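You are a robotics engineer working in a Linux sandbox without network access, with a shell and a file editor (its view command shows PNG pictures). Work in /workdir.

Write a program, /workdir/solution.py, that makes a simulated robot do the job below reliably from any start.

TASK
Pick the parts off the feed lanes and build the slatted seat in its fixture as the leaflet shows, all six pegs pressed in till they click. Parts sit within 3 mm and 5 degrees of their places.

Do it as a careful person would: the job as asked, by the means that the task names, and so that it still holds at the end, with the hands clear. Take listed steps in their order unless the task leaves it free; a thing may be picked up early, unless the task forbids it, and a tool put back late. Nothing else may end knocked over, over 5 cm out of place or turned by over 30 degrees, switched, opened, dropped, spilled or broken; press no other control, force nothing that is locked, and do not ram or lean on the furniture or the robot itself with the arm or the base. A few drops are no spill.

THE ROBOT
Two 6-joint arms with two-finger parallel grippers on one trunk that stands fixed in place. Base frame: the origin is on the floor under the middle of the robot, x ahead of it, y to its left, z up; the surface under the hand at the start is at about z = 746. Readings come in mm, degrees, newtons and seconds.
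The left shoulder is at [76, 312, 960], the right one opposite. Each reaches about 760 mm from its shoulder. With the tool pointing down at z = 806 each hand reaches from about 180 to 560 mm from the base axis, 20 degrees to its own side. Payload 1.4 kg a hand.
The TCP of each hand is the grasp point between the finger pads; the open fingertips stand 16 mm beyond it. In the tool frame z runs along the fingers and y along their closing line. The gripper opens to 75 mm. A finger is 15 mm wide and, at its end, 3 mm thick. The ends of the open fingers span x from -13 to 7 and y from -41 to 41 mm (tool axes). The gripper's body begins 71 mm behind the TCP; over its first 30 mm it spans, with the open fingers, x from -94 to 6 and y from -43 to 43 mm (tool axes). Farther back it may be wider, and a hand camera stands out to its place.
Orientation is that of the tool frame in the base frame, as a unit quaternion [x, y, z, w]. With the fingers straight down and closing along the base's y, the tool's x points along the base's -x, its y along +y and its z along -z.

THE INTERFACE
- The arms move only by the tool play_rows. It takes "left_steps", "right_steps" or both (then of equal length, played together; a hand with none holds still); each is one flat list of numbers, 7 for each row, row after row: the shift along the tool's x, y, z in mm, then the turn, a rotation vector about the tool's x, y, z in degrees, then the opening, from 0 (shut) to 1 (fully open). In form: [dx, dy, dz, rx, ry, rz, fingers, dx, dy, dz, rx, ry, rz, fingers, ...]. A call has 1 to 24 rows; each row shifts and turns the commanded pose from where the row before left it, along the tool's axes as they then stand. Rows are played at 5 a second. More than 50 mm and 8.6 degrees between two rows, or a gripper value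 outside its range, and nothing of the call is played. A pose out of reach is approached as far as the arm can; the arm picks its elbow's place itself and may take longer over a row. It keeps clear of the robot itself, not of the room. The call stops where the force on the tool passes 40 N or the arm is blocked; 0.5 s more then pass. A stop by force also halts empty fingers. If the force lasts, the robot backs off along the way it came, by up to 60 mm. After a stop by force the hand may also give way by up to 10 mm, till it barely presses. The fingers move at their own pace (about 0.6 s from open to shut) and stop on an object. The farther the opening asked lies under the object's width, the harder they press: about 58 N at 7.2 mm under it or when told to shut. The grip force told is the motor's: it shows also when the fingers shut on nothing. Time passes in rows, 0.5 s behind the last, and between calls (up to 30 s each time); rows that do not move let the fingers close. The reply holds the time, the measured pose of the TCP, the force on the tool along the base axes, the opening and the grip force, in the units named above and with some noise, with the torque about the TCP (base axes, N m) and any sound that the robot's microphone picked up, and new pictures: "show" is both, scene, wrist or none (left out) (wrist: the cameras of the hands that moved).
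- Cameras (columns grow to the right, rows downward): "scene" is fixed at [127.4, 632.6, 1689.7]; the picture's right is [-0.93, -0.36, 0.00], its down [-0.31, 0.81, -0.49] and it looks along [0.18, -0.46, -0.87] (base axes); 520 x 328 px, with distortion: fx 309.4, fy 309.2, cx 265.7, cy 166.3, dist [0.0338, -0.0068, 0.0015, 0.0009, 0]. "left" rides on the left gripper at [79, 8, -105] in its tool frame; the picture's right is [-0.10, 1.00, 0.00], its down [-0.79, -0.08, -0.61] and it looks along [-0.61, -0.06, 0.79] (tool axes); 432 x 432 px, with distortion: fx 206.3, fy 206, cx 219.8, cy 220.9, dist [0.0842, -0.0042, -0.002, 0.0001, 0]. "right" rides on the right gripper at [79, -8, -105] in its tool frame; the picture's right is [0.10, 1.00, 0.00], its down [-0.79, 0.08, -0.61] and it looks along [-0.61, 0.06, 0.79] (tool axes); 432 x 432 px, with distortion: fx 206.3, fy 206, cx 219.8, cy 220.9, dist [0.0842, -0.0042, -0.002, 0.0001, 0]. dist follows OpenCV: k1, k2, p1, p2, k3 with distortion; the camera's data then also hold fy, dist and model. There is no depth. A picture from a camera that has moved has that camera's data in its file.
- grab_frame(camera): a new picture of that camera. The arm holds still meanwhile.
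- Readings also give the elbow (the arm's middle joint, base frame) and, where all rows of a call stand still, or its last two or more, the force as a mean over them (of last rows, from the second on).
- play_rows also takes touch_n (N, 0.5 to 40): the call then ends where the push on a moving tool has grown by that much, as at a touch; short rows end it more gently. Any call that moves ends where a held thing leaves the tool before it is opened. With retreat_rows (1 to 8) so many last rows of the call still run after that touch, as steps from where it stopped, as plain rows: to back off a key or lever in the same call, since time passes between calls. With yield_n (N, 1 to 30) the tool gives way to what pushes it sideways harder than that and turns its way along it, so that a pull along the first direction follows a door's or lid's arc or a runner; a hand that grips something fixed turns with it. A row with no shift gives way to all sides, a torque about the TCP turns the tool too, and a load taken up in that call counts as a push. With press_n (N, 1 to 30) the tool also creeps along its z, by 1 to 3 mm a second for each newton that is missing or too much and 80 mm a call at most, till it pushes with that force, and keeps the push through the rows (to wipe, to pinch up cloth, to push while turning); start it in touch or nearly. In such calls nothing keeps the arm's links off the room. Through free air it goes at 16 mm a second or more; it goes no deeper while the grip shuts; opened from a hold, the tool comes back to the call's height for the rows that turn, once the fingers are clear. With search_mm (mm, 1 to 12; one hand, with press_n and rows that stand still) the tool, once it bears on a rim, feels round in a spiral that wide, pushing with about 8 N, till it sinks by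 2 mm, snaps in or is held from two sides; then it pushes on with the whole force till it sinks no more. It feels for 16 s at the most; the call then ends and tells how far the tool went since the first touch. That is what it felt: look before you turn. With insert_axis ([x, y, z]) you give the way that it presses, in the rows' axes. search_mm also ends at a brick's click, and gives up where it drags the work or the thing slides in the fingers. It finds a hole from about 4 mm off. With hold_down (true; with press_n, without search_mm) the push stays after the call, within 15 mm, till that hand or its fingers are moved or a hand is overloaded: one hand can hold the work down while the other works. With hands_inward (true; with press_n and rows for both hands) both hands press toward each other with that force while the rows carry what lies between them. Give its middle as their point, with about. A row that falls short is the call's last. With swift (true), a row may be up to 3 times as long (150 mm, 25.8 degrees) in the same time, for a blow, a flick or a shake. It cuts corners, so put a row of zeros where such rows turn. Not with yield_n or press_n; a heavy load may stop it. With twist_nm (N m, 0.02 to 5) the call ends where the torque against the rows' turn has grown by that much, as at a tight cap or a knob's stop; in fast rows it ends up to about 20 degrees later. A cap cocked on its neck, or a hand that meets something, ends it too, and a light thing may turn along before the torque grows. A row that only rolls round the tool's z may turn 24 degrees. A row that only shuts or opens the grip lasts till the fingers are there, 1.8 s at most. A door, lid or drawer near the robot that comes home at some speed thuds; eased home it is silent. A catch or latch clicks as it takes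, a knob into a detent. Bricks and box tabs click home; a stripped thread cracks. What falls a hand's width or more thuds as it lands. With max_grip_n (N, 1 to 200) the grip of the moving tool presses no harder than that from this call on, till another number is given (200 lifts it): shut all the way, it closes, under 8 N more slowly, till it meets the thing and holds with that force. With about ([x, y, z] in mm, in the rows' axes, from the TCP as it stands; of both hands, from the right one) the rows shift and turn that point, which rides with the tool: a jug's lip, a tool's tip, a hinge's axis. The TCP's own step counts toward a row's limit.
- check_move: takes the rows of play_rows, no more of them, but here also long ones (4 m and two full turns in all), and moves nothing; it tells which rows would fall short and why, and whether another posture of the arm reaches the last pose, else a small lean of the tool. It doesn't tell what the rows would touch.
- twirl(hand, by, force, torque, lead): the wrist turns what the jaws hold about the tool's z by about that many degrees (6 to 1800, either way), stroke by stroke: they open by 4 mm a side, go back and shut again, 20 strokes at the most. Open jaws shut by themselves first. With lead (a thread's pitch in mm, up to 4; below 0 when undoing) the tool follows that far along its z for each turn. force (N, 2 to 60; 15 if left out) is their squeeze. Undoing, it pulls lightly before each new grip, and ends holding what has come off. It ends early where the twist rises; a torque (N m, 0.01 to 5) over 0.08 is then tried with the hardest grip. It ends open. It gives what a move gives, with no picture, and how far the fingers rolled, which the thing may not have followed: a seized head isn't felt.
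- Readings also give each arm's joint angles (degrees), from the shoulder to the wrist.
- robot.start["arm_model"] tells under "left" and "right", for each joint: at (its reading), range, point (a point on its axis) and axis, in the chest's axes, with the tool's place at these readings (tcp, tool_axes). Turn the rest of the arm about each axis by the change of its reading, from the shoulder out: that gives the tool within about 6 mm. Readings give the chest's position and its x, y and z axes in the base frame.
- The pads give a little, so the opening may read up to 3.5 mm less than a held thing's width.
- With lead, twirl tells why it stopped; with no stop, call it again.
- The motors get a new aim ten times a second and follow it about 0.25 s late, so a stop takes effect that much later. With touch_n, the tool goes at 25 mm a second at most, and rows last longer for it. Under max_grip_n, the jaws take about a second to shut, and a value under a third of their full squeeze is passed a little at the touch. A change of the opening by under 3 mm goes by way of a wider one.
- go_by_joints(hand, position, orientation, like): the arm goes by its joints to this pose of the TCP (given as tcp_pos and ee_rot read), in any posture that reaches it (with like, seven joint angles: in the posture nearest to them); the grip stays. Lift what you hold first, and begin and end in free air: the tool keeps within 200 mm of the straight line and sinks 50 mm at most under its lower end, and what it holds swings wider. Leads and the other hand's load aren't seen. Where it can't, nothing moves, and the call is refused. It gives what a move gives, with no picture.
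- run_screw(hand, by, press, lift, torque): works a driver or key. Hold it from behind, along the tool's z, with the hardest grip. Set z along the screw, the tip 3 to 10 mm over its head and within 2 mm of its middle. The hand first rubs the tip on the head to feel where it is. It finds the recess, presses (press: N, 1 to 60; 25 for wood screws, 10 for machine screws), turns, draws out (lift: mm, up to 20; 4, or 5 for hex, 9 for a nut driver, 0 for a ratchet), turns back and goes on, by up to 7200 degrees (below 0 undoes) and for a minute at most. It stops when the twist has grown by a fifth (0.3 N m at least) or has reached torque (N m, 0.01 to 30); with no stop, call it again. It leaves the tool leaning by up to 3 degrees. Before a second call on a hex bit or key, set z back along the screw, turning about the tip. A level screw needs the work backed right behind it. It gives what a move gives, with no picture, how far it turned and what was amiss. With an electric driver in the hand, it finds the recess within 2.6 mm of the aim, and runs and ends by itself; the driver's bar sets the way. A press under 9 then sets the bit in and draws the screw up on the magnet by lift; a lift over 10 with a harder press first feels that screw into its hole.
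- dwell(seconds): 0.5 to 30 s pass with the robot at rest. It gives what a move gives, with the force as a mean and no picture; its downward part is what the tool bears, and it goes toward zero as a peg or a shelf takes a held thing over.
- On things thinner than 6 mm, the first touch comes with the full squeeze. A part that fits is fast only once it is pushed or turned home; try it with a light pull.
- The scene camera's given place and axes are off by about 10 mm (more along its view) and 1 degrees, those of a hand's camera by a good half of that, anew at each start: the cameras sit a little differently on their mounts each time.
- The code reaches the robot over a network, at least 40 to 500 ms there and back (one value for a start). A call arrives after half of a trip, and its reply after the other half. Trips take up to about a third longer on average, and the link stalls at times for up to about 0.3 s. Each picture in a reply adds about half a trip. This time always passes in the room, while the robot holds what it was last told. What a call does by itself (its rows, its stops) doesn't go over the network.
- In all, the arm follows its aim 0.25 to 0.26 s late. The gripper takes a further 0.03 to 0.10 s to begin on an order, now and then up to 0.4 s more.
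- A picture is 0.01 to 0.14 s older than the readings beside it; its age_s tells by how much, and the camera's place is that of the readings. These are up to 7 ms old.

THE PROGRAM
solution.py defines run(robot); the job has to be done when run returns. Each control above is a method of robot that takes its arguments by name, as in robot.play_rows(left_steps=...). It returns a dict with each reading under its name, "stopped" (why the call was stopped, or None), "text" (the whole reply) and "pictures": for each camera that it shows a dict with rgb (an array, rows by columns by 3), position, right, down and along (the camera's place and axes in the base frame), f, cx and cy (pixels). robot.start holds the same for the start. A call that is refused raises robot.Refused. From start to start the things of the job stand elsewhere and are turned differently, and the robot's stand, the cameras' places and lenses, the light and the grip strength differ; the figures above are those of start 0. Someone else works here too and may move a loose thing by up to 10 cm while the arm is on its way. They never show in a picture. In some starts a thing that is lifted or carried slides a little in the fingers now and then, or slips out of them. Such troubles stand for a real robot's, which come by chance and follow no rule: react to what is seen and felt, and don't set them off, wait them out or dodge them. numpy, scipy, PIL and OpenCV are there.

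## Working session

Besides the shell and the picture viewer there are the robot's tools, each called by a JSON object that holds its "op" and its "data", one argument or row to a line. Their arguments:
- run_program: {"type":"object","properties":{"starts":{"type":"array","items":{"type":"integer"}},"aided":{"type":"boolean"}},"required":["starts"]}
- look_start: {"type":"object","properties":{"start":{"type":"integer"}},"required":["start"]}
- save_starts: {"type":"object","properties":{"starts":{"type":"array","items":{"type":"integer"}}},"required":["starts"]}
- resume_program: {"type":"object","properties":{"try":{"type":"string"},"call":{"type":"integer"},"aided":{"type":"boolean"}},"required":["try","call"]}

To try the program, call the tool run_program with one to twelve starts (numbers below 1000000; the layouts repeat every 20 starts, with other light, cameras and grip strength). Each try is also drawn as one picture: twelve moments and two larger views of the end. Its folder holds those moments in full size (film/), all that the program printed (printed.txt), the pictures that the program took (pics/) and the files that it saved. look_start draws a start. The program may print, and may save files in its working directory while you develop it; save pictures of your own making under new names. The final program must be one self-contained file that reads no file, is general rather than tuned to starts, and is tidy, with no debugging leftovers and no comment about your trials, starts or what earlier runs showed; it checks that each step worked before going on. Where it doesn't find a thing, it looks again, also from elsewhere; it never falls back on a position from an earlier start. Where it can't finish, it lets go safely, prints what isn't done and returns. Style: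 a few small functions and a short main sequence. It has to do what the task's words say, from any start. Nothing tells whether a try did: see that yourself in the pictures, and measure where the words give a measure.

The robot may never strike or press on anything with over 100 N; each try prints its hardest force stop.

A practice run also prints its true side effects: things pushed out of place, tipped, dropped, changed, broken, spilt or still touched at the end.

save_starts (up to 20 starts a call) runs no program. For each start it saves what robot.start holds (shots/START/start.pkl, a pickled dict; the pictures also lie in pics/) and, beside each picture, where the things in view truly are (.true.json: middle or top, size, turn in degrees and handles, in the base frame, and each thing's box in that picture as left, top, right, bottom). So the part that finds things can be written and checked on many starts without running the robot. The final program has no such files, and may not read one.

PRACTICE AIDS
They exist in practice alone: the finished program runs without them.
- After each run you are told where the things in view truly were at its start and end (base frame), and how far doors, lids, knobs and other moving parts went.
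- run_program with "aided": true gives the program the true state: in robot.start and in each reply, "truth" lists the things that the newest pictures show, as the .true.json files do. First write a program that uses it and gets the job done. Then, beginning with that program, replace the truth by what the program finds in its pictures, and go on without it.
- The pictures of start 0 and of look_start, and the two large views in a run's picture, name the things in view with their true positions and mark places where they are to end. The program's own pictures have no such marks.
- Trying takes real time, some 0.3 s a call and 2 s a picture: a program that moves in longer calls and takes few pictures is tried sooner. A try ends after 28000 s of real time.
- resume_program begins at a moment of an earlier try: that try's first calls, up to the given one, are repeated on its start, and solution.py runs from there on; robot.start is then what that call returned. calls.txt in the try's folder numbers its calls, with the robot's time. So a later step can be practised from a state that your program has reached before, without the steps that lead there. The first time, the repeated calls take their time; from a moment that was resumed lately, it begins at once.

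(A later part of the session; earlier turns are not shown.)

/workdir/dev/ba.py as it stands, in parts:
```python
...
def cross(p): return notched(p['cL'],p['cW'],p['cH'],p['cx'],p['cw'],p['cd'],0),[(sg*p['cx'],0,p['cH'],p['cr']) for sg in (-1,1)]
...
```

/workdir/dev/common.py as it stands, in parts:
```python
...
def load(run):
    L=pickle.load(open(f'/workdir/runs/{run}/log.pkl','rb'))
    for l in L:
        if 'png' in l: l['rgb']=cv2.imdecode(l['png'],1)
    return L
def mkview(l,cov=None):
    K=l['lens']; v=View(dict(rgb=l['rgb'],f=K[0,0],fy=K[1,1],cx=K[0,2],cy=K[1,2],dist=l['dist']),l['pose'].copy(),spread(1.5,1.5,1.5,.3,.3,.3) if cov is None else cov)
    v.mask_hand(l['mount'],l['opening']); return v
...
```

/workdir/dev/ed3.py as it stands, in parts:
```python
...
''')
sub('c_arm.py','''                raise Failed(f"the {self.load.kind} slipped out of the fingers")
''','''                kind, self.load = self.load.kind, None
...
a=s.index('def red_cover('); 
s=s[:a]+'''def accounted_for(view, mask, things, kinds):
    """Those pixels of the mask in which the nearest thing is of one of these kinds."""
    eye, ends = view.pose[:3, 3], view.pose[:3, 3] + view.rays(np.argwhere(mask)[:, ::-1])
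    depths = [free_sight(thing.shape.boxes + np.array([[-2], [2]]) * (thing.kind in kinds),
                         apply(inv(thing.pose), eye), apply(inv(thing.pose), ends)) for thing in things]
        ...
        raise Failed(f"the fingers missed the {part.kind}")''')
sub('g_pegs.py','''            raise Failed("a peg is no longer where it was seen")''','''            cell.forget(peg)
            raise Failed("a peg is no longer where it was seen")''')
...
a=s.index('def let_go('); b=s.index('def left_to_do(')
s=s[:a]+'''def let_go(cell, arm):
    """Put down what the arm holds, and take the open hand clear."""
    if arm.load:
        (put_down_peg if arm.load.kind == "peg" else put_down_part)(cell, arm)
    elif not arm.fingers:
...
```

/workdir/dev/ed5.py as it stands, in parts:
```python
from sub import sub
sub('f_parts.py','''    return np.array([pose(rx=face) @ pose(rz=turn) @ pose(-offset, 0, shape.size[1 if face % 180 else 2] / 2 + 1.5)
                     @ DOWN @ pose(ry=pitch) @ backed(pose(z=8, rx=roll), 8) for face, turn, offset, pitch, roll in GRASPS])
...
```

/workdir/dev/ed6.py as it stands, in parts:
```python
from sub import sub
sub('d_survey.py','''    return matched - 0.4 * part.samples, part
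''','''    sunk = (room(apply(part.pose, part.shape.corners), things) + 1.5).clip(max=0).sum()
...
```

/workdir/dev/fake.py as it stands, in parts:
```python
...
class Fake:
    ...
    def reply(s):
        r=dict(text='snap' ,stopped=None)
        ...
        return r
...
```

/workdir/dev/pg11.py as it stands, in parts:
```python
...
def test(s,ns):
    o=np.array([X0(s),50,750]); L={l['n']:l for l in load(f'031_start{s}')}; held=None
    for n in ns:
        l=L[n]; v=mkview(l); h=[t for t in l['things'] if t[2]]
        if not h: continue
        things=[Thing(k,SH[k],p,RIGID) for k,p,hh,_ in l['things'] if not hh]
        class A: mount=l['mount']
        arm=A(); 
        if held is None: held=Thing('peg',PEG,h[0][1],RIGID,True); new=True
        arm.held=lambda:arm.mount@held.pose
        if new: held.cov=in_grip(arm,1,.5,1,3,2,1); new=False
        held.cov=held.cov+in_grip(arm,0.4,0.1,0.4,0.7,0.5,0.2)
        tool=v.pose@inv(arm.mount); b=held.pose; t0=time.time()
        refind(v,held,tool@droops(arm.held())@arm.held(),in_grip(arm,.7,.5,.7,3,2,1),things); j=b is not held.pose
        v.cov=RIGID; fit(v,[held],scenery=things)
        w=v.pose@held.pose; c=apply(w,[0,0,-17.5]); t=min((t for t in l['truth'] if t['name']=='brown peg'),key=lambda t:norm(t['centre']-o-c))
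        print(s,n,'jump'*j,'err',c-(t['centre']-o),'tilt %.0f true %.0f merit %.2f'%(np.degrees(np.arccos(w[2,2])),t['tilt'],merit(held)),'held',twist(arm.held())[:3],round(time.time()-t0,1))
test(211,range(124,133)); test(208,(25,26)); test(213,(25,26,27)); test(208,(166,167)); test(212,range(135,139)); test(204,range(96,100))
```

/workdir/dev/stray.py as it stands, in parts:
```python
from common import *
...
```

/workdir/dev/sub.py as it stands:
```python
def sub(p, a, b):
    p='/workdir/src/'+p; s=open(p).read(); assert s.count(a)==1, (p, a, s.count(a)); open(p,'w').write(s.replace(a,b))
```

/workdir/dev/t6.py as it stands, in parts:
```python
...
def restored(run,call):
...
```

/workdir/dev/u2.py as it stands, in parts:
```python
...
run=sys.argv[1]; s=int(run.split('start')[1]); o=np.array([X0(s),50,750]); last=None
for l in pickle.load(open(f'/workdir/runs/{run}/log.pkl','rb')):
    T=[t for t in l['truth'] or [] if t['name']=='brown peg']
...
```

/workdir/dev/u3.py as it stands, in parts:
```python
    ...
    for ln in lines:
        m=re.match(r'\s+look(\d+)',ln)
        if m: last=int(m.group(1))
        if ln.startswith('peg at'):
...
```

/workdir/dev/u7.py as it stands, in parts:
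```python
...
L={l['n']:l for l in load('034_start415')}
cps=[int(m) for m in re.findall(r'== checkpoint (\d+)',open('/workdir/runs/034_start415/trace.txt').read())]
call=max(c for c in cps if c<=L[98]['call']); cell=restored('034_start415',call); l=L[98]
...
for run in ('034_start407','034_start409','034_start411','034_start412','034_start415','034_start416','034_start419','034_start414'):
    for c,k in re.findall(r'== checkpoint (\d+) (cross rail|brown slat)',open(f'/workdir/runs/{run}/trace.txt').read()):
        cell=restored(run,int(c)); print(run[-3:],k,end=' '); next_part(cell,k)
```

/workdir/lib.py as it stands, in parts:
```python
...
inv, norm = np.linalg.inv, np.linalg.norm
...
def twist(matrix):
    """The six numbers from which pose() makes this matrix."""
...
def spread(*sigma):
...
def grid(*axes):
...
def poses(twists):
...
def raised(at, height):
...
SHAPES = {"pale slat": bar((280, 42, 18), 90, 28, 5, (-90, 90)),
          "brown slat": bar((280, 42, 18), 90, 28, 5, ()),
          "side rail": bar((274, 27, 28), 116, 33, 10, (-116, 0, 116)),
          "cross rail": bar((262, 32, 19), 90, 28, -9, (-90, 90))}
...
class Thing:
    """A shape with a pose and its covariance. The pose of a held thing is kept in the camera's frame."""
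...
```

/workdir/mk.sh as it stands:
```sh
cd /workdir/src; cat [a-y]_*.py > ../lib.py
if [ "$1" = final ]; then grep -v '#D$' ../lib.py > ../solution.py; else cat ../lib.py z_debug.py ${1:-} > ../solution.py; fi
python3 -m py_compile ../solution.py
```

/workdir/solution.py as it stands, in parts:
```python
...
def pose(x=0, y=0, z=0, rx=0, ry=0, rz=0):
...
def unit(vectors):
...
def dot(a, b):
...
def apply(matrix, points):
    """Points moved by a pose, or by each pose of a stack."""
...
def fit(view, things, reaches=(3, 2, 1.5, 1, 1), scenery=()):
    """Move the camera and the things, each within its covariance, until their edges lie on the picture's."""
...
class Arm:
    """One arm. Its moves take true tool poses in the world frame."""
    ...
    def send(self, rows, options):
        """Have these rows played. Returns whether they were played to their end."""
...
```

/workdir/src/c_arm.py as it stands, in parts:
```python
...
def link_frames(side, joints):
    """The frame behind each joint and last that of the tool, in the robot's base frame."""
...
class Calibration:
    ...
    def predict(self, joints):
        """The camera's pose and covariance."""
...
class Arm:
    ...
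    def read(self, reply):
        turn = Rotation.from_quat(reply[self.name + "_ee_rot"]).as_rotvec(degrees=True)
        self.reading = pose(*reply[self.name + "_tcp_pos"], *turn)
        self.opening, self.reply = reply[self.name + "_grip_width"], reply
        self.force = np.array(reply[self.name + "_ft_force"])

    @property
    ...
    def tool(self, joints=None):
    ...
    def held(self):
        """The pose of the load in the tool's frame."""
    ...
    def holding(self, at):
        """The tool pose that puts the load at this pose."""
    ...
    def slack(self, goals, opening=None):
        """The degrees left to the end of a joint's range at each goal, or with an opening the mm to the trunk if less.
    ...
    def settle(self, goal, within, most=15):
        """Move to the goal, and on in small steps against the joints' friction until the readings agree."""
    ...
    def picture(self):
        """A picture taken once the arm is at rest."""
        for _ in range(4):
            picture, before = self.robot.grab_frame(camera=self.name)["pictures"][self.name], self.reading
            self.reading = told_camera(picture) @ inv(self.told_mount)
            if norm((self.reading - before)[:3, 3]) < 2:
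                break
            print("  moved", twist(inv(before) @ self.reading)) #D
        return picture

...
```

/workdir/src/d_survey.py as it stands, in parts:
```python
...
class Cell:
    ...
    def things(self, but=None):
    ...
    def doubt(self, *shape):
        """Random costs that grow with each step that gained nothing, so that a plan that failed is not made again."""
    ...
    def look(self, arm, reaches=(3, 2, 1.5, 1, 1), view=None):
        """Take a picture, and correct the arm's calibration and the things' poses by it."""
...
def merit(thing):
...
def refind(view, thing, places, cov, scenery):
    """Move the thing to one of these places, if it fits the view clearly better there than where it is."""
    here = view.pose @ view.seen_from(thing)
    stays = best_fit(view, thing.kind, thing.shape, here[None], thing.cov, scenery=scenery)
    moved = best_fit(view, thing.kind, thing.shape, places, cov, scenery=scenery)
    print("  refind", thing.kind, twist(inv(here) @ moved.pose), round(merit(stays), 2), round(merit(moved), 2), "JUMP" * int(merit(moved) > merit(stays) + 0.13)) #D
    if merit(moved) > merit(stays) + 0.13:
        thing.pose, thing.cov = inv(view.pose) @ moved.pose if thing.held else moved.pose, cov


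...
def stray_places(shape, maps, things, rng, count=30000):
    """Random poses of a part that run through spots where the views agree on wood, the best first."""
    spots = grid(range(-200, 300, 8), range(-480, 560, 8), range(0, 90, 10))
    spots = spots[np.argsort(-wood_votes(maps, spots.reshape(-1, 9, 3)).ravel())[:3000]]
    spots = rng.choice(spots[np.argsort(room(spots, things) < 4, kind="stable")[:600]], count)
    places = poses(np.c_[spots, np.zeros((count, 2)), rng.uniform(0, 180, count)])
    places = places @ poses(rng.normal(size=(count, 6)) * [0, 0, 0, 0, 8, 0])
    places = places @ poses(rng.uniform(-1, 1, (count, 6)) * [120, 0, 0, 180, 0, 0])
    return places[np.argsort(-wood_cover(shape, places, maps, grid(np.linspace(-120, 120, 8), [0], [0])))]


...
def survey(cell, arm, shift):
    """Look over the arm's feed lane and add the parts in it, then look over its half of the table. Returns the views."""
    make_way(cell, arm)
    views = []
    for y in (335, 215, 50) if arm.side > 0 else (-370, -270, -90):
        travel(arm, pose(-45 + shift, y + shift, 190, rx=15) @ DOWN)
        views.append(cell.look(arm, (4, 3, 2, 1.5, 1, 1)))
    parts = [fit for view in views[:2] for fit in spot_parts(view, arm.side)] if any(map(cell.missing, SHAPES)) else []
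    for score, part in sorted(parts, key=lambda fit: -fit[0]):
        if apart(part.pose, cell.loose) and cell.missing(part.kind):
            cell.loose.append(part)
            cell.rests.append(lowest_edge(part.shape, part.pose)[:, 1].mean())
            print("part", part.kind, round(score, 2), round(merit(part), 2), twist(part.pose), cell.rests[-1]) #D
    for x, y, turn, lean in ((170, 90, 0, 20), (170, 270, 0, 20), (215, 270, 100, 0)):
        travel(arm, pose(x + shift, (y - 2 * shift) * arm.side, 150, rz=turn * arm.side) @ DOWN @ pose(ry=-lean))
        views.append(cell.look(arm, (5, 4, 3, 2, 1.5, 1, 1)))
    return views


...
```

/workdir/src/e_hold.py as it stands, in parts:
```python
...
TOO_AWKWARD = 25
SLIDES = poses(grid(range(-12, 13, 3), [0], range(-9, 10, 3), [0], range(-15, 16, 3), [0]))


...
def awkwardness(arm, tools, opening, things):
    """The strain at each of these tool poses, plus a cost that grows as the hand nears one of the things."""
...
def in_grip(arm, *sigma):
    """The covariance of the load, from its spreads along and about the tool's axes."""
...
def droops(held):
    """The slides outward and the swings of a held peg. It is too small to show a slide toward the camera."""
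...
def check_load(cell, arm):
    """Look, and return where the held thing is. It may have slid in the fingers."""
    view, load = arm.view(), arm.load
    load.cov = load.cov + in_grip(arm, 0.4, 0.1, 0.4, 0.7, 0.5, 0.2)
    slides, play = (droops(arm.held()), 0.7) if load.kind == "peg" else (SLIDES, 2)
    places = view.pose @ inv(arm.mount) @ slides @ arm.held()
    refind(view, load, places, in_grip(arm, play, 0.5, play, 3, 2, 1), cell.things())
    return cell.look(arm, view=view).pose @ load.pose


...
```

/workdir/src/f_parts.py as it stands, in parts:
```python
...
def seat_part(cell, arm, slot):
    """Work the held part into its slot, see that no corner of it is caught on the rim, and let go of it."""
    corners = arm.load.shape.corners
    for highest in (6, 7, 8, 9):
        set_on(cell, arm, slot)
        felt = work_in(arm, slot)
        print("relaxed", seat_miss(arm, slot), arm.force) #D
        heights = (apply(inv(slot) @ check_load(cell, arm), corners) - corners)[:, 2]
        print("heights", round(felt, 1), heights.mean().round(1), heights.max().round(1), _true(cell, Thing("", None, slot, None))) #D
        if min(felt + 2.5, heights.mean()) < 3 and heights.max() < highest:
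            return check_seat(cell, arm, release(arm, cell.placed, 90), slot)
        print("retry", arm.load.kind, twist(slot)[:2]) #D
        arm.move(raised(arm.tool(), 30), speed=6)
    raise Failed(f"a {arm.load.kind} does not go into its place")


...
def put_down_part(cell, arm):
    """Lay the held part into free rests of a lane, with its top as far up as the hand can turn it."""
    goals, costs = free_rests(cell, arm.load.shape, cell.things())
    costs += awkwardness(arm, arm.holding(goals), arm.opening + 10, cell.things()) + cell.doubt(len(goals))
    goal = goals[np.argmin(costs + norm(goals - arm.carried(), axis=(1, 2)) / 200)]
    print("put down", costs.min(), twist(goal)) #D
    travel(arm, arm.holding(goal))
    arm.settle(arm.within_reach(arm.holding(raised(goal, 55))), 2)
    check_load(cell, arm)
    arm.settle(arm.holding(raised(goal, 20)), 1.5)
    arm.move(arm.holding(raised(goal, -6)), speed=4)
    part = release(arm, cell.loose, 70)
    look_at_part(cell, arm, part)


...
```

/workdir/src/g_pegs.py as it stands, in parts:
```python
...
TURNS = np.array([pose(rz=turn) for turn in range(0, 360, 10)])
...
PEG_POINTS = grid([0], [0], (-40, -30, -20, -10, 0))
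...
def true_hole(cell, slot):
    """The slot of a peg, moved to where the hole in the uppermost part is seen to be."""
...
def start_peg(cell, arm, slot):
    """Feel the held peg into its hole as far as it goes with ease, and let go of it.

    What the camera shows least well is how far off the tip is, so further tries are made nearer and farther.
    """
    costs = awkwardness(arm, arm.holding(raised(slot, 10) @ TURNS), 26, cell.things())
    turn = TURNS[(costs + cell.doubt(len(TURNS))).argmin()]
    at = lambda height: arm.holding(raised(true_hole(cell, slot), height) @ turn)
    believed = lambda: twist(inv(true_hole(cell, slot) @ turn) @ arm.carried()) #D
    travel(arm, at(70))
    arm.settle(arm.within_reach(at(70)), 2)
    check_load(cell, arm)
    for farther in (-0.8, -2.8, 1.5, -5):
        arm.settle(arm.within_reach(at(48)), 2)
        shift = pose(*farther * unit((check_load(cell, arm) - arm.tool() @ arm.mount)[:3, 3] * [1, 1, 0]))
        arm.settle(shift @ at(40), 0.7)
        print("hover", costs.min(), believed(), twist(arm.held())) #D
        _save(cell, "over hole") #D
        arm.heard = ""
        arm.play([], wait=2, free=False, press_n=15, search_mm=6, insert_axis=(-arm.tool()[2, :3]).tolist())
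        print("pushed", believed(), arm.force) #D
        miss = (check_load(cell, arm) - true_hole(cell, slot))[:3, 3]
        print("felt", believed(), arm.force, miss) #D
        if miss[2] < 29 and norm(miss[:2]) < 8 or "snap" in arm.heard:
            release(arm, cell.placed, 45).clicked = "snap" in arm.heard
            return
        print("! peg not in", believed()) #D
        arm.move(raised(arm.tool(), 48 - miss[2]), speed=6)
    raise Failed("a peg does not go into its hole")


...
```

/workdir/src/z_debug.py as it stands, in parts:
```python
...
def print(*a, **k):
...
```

```bash
cd /workdir && grep -E "stray|^stock|Setback|^plan|move part" runs/035_start512/trace.txt | sed -n '52,75p' | cut -c1-170; n=$(awk '/Setback: a brown slat does not/{print l; exit} match($0,/look[0-9]+/){l=substr($0,RSTART+4,RLENGTH-4)}' runs/035_start514/trace.txt); m=$(awk '/^! stray/{print l; exit} match($0,/look[0-9]+/){l=substr($0,RSTART+4,RLENGTH-4)}' runs/035_start512/trace.txt); f(){ printf "runs/035_start$1/look%03d.jpg " $2; }; python3 vw.py /tmp/a.png 0.5 3 $(f 514 $((n-10))) $(f 514 $((n-9))) $(f 514 $n) $(f 514 $((n+1))) $(f 512 $((m-1))) $(f 512 $m)
```

```text
stock [-1, 0, 0, 0, 0]
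stray pale slat [-41, -48, -56, -56, -84, -19, -62, -53] (array([ -1.41, 560.43,  28.68, 167.71,  21.77, -14.13]), np.float64(0.34))
stock [-1, 0, 0, 0, 0]
Setback: no pale slat was found.
stray pale slat [-204, -237, -96, -110, -193, -196, -91, -84] (array([-23.21, 579.26,   5.03, -11.9 ,  -2.62, 172.86]), np.float64(0.44))
stray pale slat [-32, -47, 8, 3, -47, -32, -41, -41] (array([-122.79,  385.24,   54.4 ,    1.78,  177.82,  -11.3 ]), np.float64(0.4))
! stray pale slat [-122.79  385.24   54.4     1.78  177.82  -11.3 ] 0.3994284350073026 
stock [-1, 0, 0, 0, 0]
stray pale slat [207, 152, -99, -101, 61, 62, -39, -99] (array([ -3.97, 584.17,   1.85,   1.35,   1.96,   3.31]), np.float64(0.75))
stray pale slat [-45, -59, 285, 285, 8, 12, 89, -62] (array([ -4.43, 589.4 ,   0.67,  -0.41,   0.14,   0.8 ]), np.float64(0.91))
! stray pale slat [ -4.43 589.4    0.67  -0.41   0.14   0.8 ] 0.9081932773109243 
stock [0, 0, 0, 0, 0]
plan [17.] left [ -4.43 589.4    0.67  -0.41   0.14   0.8 ] [116.   0. -90.] [  0.   0.  38. -20.  -5.] 4.8
plan [ 4.13 17.05] right [   0.22 -394.06   40.04   45.56   -0.05   -0.02] [-58.   0.  90.] [ 0.  0. 38.  0.  0.] 0.7
plan [17.05] left [  0.02 343.75  40.02  45.61  -0.02   0.  ] [58.  0. 90.] [  0.   0. -38.   0.  10.] 3.7
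Setback: a brown slat is no longer where it was seen.
stock [0, 0, 0, 0, 0]
plan [17.66] left [ -0.27 343.45  41.09  46.5   -0.02   0.02] [58.  0. 90.] [  0.   0. -38.   0.  10.] 3.7
plan [0.93 0.89] left [  0.22 267.05  39.08  45.26  -0.02   0.  ] [ 0. 90.  0.] [ 0.  0. 38.  0.  0.] 0.6
Setback: the side rail slipped out of the fingers.
stock [0, 0, 0, 0, 0]
plan [1.44 0.97] left [ -1.8  266.93  39.18  45.1   -0.01   0.  ] [ 0. 90.  0.] [ 0.  0. 38.  0.  0.] 0.6
plan [0.93] right [   0.34 -200.42   39.17   45.27    0.06   -0.07] [  0. -90.   0.] [ 0.  0. 38.  0.  0.] 0.6
plan [0.9  6.29] right [   0.17 -330.42   37.42   45.42    0.06   -0.06] [-116.    0.   90.] [ 0.  0. 38.  0.  0.] 0.6
```

View /tmp/a.png

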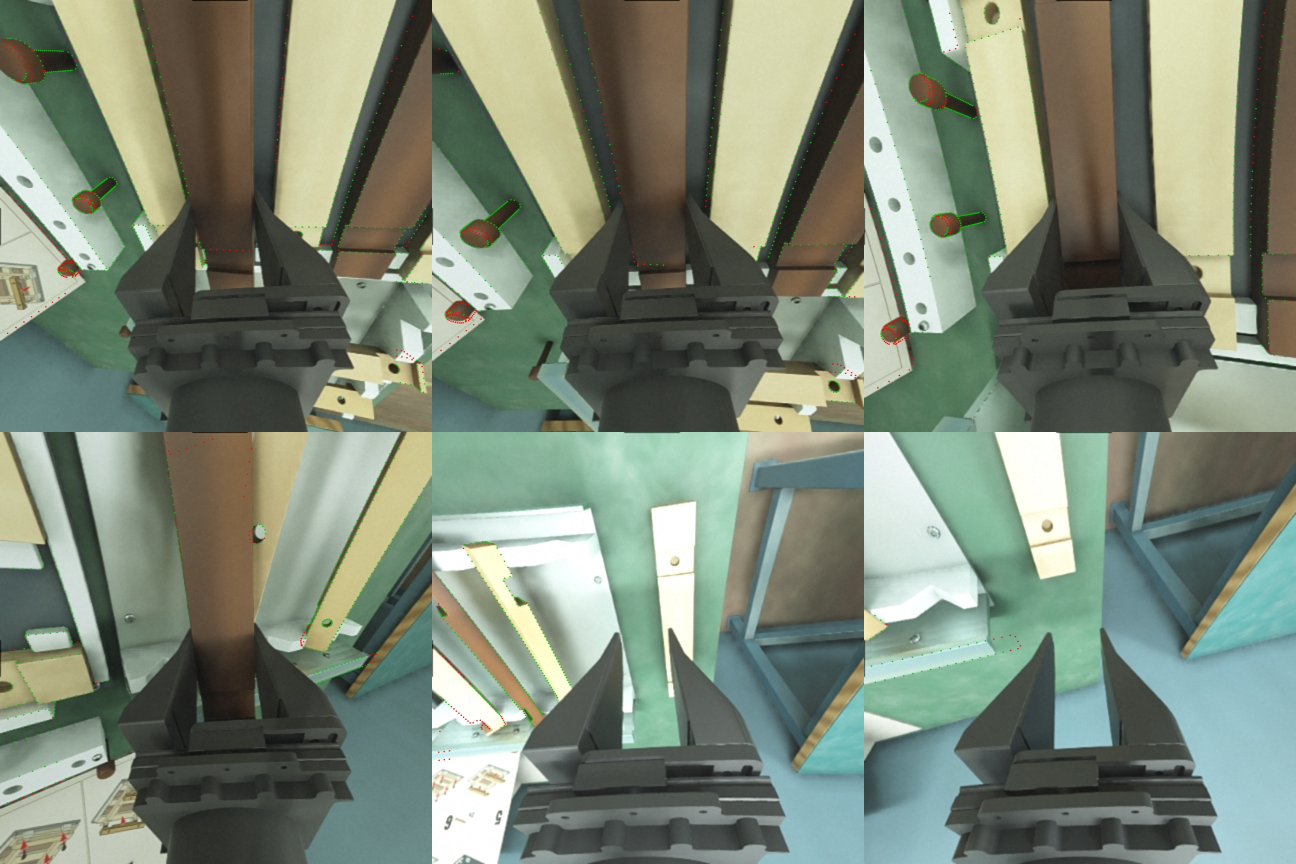

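```bash
cd /workdir/dev && python3 - <<'EOF'
from sub import sub
sub('d_survey.py','range(-480, 560, 8), range(0, 90, 10))','range(-520, 640, 8), range(0, 90, 10))')
sub('d_survey.py','''    if merit(moved) > merit(stays) + 0.13:
''','''    if merit(moved) > max(merit(stays) + 0.13, 0.42):
''')
sub('c_arm.py','''        for _ in range(4):
            picture, before''','''        for _ in range(12):
            picture, before''')
sub('e_hold.py','''SLIDES = poses(grid(range(-12, 13, 3), [0], range(-9, 10, 3), [0], range(-15, 16, 3), [0]))
''','''TIPPINGS = poses(grid([0], [0], range(-9, 10, 3), (-6, 0, 6), range(-15, 16, 3), [0]))
SLIDES = poses(grid(range(-12, 13, 3), [0], range(-9, 10, 3), [0], range(-15, 16, 3), [0]))
''')
sub('e_hold.py','''    """Look, and return where the held thing is. It may have slid in the fingers."""''',
'''    """Look, and return where the held thing is. It may have tipped in the fingers or, less likely, slid along."""''')
sub('e_hold.py','''    slides, play = (droops(arm.held()), 0.7) if load.kind == "peg" else (SLIDES, 2)
    places = view.pose @ inv(arm.mount) @ slides @ arm.held()
    refind(view, load, places, in_grip(arm, play, 0.5, play, 3, 2, 1), cell.things())
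''','''    for slides, play in [(droops(arm.held()), 0.7)] if load.kind == "peg" else [(TIPPINGS, 2), (SLIDES, 2)]:
        places = view.pose @ inv(arm.mount) @ slides @ arm.held()
        refind(view, load, places, in_grip(arm, play, 0.5, play, 3, 2, 1), cell.things())
''')
sub('f_parts.py','''        if min(felt + 2.5, heights.mean()) < 3 and heights.max() < highest:
''','''        if min(felt + 2.5, heights.mean()) < 3 and heights.max() < highest or felt < 0.5 and merit(arm.load) < 0.52:
''')
sub('f_parts.py','''    """Work the held part into its slot, see that no corner of it is caught on the rim, and let go of it."""''',
'''    """Work the held part into its slot, see that no corner of it is caught on the rim, and let go of it.

    Where the camera shows too little of the part, the feel decides, and the look from above checks it.
    """''')
sub('f_parts.py','''    costs += awkwardness(arm, arm.holding(goals), arm.opening + 10, cell.things()) + cell.doubt(len(goals))
''','''    costs += awkwardness(arm, arm.holding(goals), arm.opening + 10, cell.things()) - arm.slack(arm.holding(goals)).clip(max=0)
    costs += cell.doubt(len(goals))
''')
sub('f_parts.py','''    arm.settle(arm.holding(raised(goal, 20)), 1.5)
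''','''    arm.settle(arm.holding(raised(goal, 20)), 1.5, most=15 + 10 * cell.setbacks)
''')
EOF
cd .. && sh mk.sh x_t35.txt && cat > dev/u8.py <<'EOF'
from t6 import *
import re,glob
def replay(run,ns):
    L={l['n']:l for l in pickle.load(open(f'/workdir/runs/{run}/log.pkl','rb')) if l['n'] in ns or l['n']+1 in ns}
    cps=[int(m) for m in re.findall(r'== checkpoint (\d+)',open(f'/workdir/runs/{run}/trace.txt').read())]
    for n in ns:
        l=L[n]; cell=restored(run,max(c for c in cps if c<=l['call'])); arm=[a for a in cell.arms if a.name==l['arm']][0]
        h=[t for t in L[n-1]['things'] if t[2]][0]; new=[t for t in l['things'] if t[2]][0]
        cell.loose=[t for t in cell.loose if t.kind!=h[0]]
        l['rgb']=cv2.imdecode(l['png'],1); arm.opening=l['opening']; arm.reading=link_frames(arm.side,l['joints'])[-1]
        arm.load=Thing(h[0],SHAPES[h[0]],h[1],spread(.5,.3,.5,.5,.3,.2),True)
        def view():
            arm.calibration.predict(l['joints']); return mkview(l,spread(.5,.5,.5,.1,.1,.1))
        arm.view=view; t=time.time(); at=check_load(cell,arm)
        print(run,n,'moved',twist(inv(h[1])@arm.load.pose),'was',twist(inv(h[1])@new[1]),'merit %.2f'%merit(arm.load),'world',twist(at)[:3],round(time.time()-t,1))
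replay('035_start514',[61,62,63])
tr=open('/workdir/runs/035_start508/trace.txt').read()
replay('035_start508',[int(n) for n in re.findall(r'JUMP\n  look(\d+)',tr)[:3]])
EOF
cd dev; timeout 100 python3 u8.py | cut -c1-220
```

```text
  refind brown slat [ 0.42 -1.37 -3.47 -5.13 -1.13  0.55] 0.49 0.58 
  refind brown slat [-0.    0.03  0.06  0.13 -0.03 -0.01] 0.49 0.49 
035_start514 61 moved [ 0.03  0.01  0.    0.01 -0.04 -0.01] was [ 0.03  0.02  0.03  0.1  -0.04 -0.  ] merit 0.49 world [56.99  0.22 58.28] 1.3
  refind brown slat [ 0.47  0.15  7.64 -5.61 -0.3   0.15] 0.45 0.52 
  refind brown slat [10.89  0.4   7.78 -2.05  1.57 -0.43] 0.45 0.56 
035_start514 62 moved [ 0.05  0.1  -0.11  0.08 -0.1  -0.04] was [ 0.06  0.08 -0.08  0.27 -0.14 -0.03] merit 0.45 world [58.24 -0.33 38.4 ] 0.9
  refind brown slat [-0.95  0.1   7.48 -5.34  5.37 -0.48] 0.08 0.36 JUMP
  refind brown slat [10.78 -0.14 -0.83  0.46 -6.    1.05] 0.08 0.31 JUMP
035_start514 63 moved [ 0.01  0.04 -0.07  0.01 -0.06 -0.04] was [10.99 -0.09 -0.87  0.85 -6.01  1.2 ] merit 0.08 world [58.39 -0.52 10.11] 0.8
  refind pale slat [-0.4   0.29 -3.43  0.6   4.99  0.56] 0.51 0.76 JUMP
  refind pale slat [ 0.03  0.15 -0.54  0.88  0.16  0.06] 0.76 0.78 
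035_start508 62 moved [-0.24  0.26 -2.95  0.96  4.54  0.51] was [-0.24  0.26 -2.95  0.96  4.54  0.51] merit 0.76 world [-114.58   -2.42   57.54] 0.8
  refind pale slat [ 0.01 -0.14 -1.13  0.25  3.45 -0.19] 0.71 0.78 
  refind pale slat [ 0.01 -0.14 -1.13  0.25  3.45 -0.19] 0.71 0.78 
035_start508 64 moved [ 0.78 -0.12  0.54  0.26  1.37 -0.16] was [ 0.09 -0.22 -0.66  0.23  3.13 -0.24] merit 0.71 world [-115.52    7.86   13.81] 0.8
  refind pale slat [-0.44 -0.13  4.53 -0.96 -5.55 -0.08] 0.4 0.77 JUMP
  refind pale slat [-0.01 -0.05  0.15 -0.39 -0.05 -0.03] 0.77 0.77 
035_start508 73 moved [-0.46 -0.18  4.69 -1.41 -5.59 -0.12] was [-0.46 -0.17  4.63 -1.27 -5.57 -0.11] merit 0.77 world [-115.25    3.69   12.47] 1.1
```

```bash
cd /workdir/dev && sed 's/03\[34\]/035/' u6.py > u6b.py && python3 u6b.py | cut -c1-120; cd ..; cat runs/035_start*/trace.txt | grep -c "^felt"; python3 - <<'EOF'
import re,glob
for d in sorted(glob.glob('/workdir/runs/035_start*')):
    t=open(d+'/trace.txt').read()
    print(d[-3:],[(int(a),int(b)-int(a)) for a,b in re.findall(r'over hole rt=(\d+)\n(?:.*\n){1,4}?  look\d+ \w+ t=[\d.]+ rt=(\d+)',t)])
EOF
sh mk.sh final; python3 - <<'EOF'
import ast,re,collections
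src=open('/workdir/solution.py').read(); tree=ast.parse(src)
used=collections.Counter([n.id for n in ast.walk(tree) if isinstance(n,ast.Name) and isinstance(n.ctx,ast.Load)]+[n.attr for n in ast.walk(tree) if isinstance(n,ast.Attribute) and isinstance(n.ctx,ast.Load)])
for n in ast.walk(tree):
    if isinstance(n,(ast.FunctionDef,ast.ClassDef)) and not used[n.name] and not n.name.startswith('__'): print('unused def',n.name)
    if isinstance(n,ast.Name) and isinstance(n.ctx,ast.Store) and not used[n.id] and n.id!='_': print('unused name',n.id,n.lineno)
    if isinstance(n,ast.Attribute) and isinstance(n.ctx,ast.Store) and not used[n.attr]: print('unused attr',n.attr)
    if isinstance(n,ast.FunctionDef):
        loads={m.id for m in ast.walk(n) if isinstance(m,ast.Name) and isinstance(m.ctx,ast.Load)}
        for v in {m.id for m in ast.walk(n) if isinstance(m,ast.Name) and isinstance(m.ctx,ast.Store)}|{a.arg for a in n.args.args}:
            if v not in loads and v not in('_','self'): print('unused local',n.name,v)
    if isinstance(n,(ast.Import,ast.ImportFrom)):
        for a in n.names:
            if not used[a.asname or a.name]: print('unused import',a.name)
print(len(src.split('\n')), max(map(len,src.split('\n'))), re.findall(r'.*(?:_save|_true|_trouble|#D|open\().*',src), len(re.findall(r'print\(',src)))
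EOF
sed -n 1,30p solution.py
```

```text
035_start507 l [116  90] [40  0]
     hover [-0.5 -0.3] end [11.3  3.7] seen [12.9  5.7] z 32 tilt -9 [-1.2 -2.1 -1.7]
     hover [-3.   0.8] end [-0.3 -2.4] seen [ 0.1 -1.5] z 20 tilt -1 [  0.   -0.1 -13. ]
035_start509 r [-116  -90] [30  0]
     hover [-0.7  0.2] end [ 4.  -0.7] seen [ 1.7 -4.9] z 35 tilt -1 [-1.5  1.7  0. ]
     hover [-2.2  0.4] end [ 1.8 -1.3] seen [ 0.7 -4. ] z 35 tilt -1 None
     hover [1.8 1.6] end [0.7 2.7] seen [-0.  -0.2] z 15 tilt -1 [ -1.   -2.7 -19.8]
035_start511 r [-116  -90] [35  0]
     hover [-1.9  0.1] end [ 1.2 -2.9] seen [ 2.  -3.6] z 35 tilt -5 None
     hover [-3.4 -1.1] end [-0.7  0.8] seen [ 0.2 -0.1] z 13 tilt -2 [ 0.9 -0.8 -8.2]
035_start511 l [116  90] [35  0]
     hover [-1.2 -0.2] end [ 2.9 -3.4] seen [ 4.5 -4.7] z 35 tilt -4 [-1.5  0.9 -0.7]
     hover [-2.4 -0.8] end [ 2.4 -2.2] seen [ 2.5 -4.5] z 35 tilt -5 [-1.6  0.9 -0.8]
     hover [ 0.7 -0.1] end [ 4.7 -2. ] seen [ 4.9 -3.6] z 35 tilt -5 [-1.8  0.7 -0.8]
     hover [-5.2 -1. ] end [-0.5 -1.3] seen [-0.8 -3.8] z 35 tilt -5 [-1.5  1.1 -0.8]
035_start514 r [  0 -90] [35  0]
     hover [-1.4  0.2] end [ 1.5 -6.3] seen [ 1.9 -6.6] z 35 tilt -5 None
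     hover [-2.2 -0.6] end [ 0.9 -6.4] seen [ 2.3 -7.3] z 35 tilt -5 None
     hover [2.8 0.7] end [ 5.4 -3.3] seen [ 6.1 -5. ] z 35 tilt -1 [-1.6  1.1 -0.5]
     hover [-5.5  1.2] end [0.9 1.3] seen [-0.1  0.3] z 14 tilt -3 [ -2.2   1.9 -21.1]
035_start515 r [116 -90] [40  0]
     hover [-1.6  0. ] end [ 8.8 -3.9] seen [11.3 -3.3] z 35 tilt -10 None
     hover [-3.4  0.1] end [0.6 0.6] seen [-0.2  0.3] z 14 tilt -1 [ 0.8 -0.9 -7.7]
035_start515 l [-116   90] [30  0]
     hover [-0.4  0.8] end [-0.8 -4.2] seen [-1.8 -4. ] z 36 tilt 2 None
     hover [-3.1  1.2] end [-1.4  1.2] seen [-1.1  0.8] z 12 tilt -1 [-0.1 -0.2 -9.6]
035_start515 l [116  90] [40  0]
     hover [-1.4 -0.5] end [ 4.8 -4.5] seen [ 5.6 -5.6] z 35 tilt -3 [ 1.5  0.9 -0.6]
     hover [-3.2 -0.4] end [-0.2  0.9] seen [-0.5  0.5] z 14 tilt -2 [ -0.7  -0.2 -20.9]
86
507 [(1260, 116), (1633, 513), (2763, 232), (3347, 90), (3680, 420), (4322, 262), (4867, 224), (5190, 46), (5842, 208)]
508 [(2278, 152), (2807, 176), (3269, 103), (3627, 135), (4057, 140), (4489, 510)]
509 [(3029, 534), (3906, 159), (4362, 161), (4746, 139), (5229, 473), (5870, 559), (6536, 164), (6960, 161)]
511 [(2103, 259), (2874, 510), (3439, 127), (3922, 347), (4406, 351), (4950, 299), (5456, 390), (6147, 135), (6532, 131), (6977, 229), (7542, 192)]
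512 [(4975, 105), (5395, 150), (5869, 177), (6335, 170), (6826, 125), (7255, 238)]
513 [(1924, 138), (2411, 346), (3235, 139), (3739, 189), (4436, 182), (5466, 133)]
514 [(2927, 121), (3381, 496), (4025, 519), (4698, 459), (5271, 213), (5756, 382), (6498, 126), (6908, 552)]
515 [(1622, 170), (2132, 504), (2728, 264), (3441, 571), (4148, 126), (4555, 153), (5079, 329), (5641, 166), (6141, 130)]
516 [(2393, 214), (3086, 156), (3487, 144), (3937, 152), (4446, 532), (5293, 475)]
517 [(1519, 159), (1955, 151), (2563, 248), (3216, 133), (3624, 159), (4081, 165)]
518 [(1413, 89), (1745, 174), (2393, 613), (3353, 144), (3860, 235), (4552, 537)]
519 [(1188, 102), (1525, 165), (1905, 162), (2496, 351), (3223, 167), (3703, 155)]
unused local survey score
unused def run
unused attr force
1715 132 [] 3
"""Build the slatted seat: five slats, two side rails, two cross rails, six pegs.

Box models of the fixture and the parts are fitted to the edges in the wrist pictures. Each fit also
calibrates the arm that took the picture. Lengths are in mm, angles in degrees, poses are 4 x 4 matrices.
The world frame is that of the fixture: origin in the middle of its plate, x away from the robot, z up.
"""
import itertools

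import cv2
import numpy as np
from scipy.optimize import linear_sum_assignment
from scipy.spatial.transform import Rotation

inv, norm = np.linalg.inv, np.linalg.norm


class Failed(Exception):
    """A step that cannot be finished."""


# ---------------------------------------------------------------- poses

def pose(x=0, y=0, z=0, rx=0, ry=0, rz=0):
    matrix = np.eye(4)
    matrix[:3, :3] = cv2.Rodrigues(np.radians([rx, ry, rz]))[0]
    matrix[:3, 3] = x, y, z
    return matrix


def twist(matrix):
```

```bash
cd /workdir/dev && python3 - <<'EOF'
from sub import sub
sub('g_pegs.py','''    What the camera shows least well is how far off the tip is, so further tries are made nearer and farther.
''','''    What the camera shows least well is how far off the tip is, so further tries are made nearer and farther,
    and a little against the side to which the tip has skidded.
''')
sub('g_pegs.py','''    turn = TURNS[(costs + cell.doubt(len(TURNS))).argmin()]
''','''    turn, aside = TURNS[(costs + cell.doubt(len(TURNS))).argmin()], 0
''')
sub('g_pegs.py','''        shift = pose(*farther * unit((check_load(cell, arm) - arm.tool() @ arm.mount)[:3, 3] * [1, 1, 0]))
        arm.settle(shift @ at(40), 0.7)
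''','''        away = unit((check_load(cell, arm) - arm.tool() @ arm.mount)[:3, 3] * [1, 1, 0])
        across = np.cross([0, 0, 1], away)
        arm.settle(pose(*farther * away + aside * across) @ at(40), 0.7)
''')
sub('g_pegs.py','''        miss = (check_load(cell, arm) - true_hole(cell, slot))[:3, 3]
''','''        tip, *_, miss = apply(check_load(cell, arm), PEG_POINTS) - true_hole(cell, slot)[:3, 3]
''')
sub('g_pegs.py','''        print("! peg not in", believed()) #D
''','''        aside -= np.clip(dot(tip, across) / 5, -1.1, 1.1)
        print("! peg not in", believed(), aside) #D
''')
sub('d_survey.py','''    for score, part in sorted(parts, key=lambda fit: -fit[0]):''','''    for _, part in sorted(parts, key=lambda fit: -fit[0]):''')
sub('d_survey.py','''print("part", part.kind, round(score, 2), ''','''print("part", part.kind, ''')
sub('c_arm.py','''        self.opening, self.reply = reply[self.name + "_grip_width"], reply
        self.force = np.array(reply[self.name + "_ft_force"])
''','''        self.opening, self.reply = reply[self.name + "_grip_width"], reply
        self.force = np.array(reply[self.name + "_ft_force"]) #D
''')
EOF
cd .. && sh mk.sh x_t35.txt && cd dev && timeout 300 python3 fake.py 2>&1 | grep -E "peg not in|Failed|Error|felt" | tail -9 | cut -c1-200; grep -n "import lib\|from lib\|from common\|from t6" fake.py; cd ..; sh mk.sh final; grep -n "self.reply\|\.reply" solution.py; sed -n '/^def start_peg/,/^def press_peg/p' solution.py
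```

```text
! peg not in [-0.03  0.78 39.99 -0.    0.    0.  ] -0.0059517269711193005
felt [-0.2   2.78 39.99 -0.    0.    0.  ] [0 0 0] [-2.77  0.29 39.99]
! peg not in [-0.2   2.78 39.99 -0.    0.    0.  ] -0.01072811453416617
felt [ 0.14 -1.51 39.99 -0.    0.    0.  ] [0 0 0] [ 1.51 -0.13 39.99]
! peg not in [ 0.14 -1.51 39.99 -0.    0.    0.  ] -0.014516964840290875
felt [-0.38  4.97 39.98 -0.    0.    0.  ] [0 0 0] [-4.96  0.49 39.98]
! peg not in [-0.38  4.97 39.98 -0.    0.    0.  ] -0.017596800468781242
    raise Failed("a peg does not go into its hole")
lib.Failed: a peg does not go into its hole
1:from t6 import *
2:import lib,glob
507:        self.opening, self.reply = reply[self.name + "_grip_width"], reply
572:        self.heard += self.reply["text"]
573:        return not (self.reply["stopped"] or "out of reach" in self.reply["text"])
def start_peg(cell, arm, slot):
    """Feel the held peg into its hole as far as it goes with ease, and let go of it.

    What the camera shows least well is how far off the tip is, so further tries are made nearer and farther,
    and a little against the side to which the tip has skidded.
    """
    costs = awkwardness(arm, arm.holding(raised(slot, 10) @ TURNS), 26, cell.things())
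    turn, aside = TURNS[(costs + cell.doubt(len(TURNS))).argmin()], 0
    at = lambda height: arm.holding(raised(true_hole(cell, slot), height) @ turn)
    travel(arm, at(70))
    arm.settle(arm.within_reach(at(70)), 2)
    check_load(cell, arm)
    for farther in (-0.8, -2.8, 1.5, -5):
        arm.settle(arm.within_reach(at(48)), 2)
        away = unit((check_load(cell, arm) - arm.tool() @ arm.mount)[:3, 3] * [1, 1, 0])
        across = np.cross([0, 0, 1], away)
        arm.settle(pose(*farther * away + aside * across) @ at(40), 0.7)
        arm.heard = ""
        arm.play([], wait=2, free=False, press_n=15, search_mm=6, insert_axis=(-arm.tool()[2, :3]).tolist())
        tip, *_, miss = apply(check_load(cell, arm), PEG_POINTS) - true_hole(cell, slot)[:3, 3]
        if miss[2] < 29 and norm(miss[:2]) < 8 or "snap" in arm.heard:
            release(arm, cell.placed, 45).clicked = "snap" in arm.heard
            return
        aside -= np.clip(dot(tip, across) / 5, -1.1, 1.1)
        arm.move(raised(arm.tool(), 48 - miss[2]), speed=6)
    raise Failed("a peg does not go into its hole")


def press_peg(cell, peg):
```

```bash
cd /workdir && cp -r src src_bak12 && sh mk.sh final && cp solution.py final_candidate.py && cat >> solution.py <<'EOF'


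# ---------------------------------------------------------------- time limit

import time


class OutOfTime(Exception):
    """The time allowed for the job has passed."""


def run(robot, job=run, send=Arm.send, allowed=8500):
    end = time.time() + allowed

    def send_in_time(arm, rows, options):
        if time.time() > end:
            raise OutOfTime
        return send(arm, rows, options)

    Arm.send = send_in_time
    try:
        job(robot)
    except OutOfTime:
        print("Not done: out of time.")
EOF
python3 -c "import solution, inspect; print(inspect.signature(solution.run))"
```

```text
(robot, job=<function run at 0x7f1f53db79c0>, send=<function Arm.send at 0x7f1f5419b380>, allowed=8500)
```

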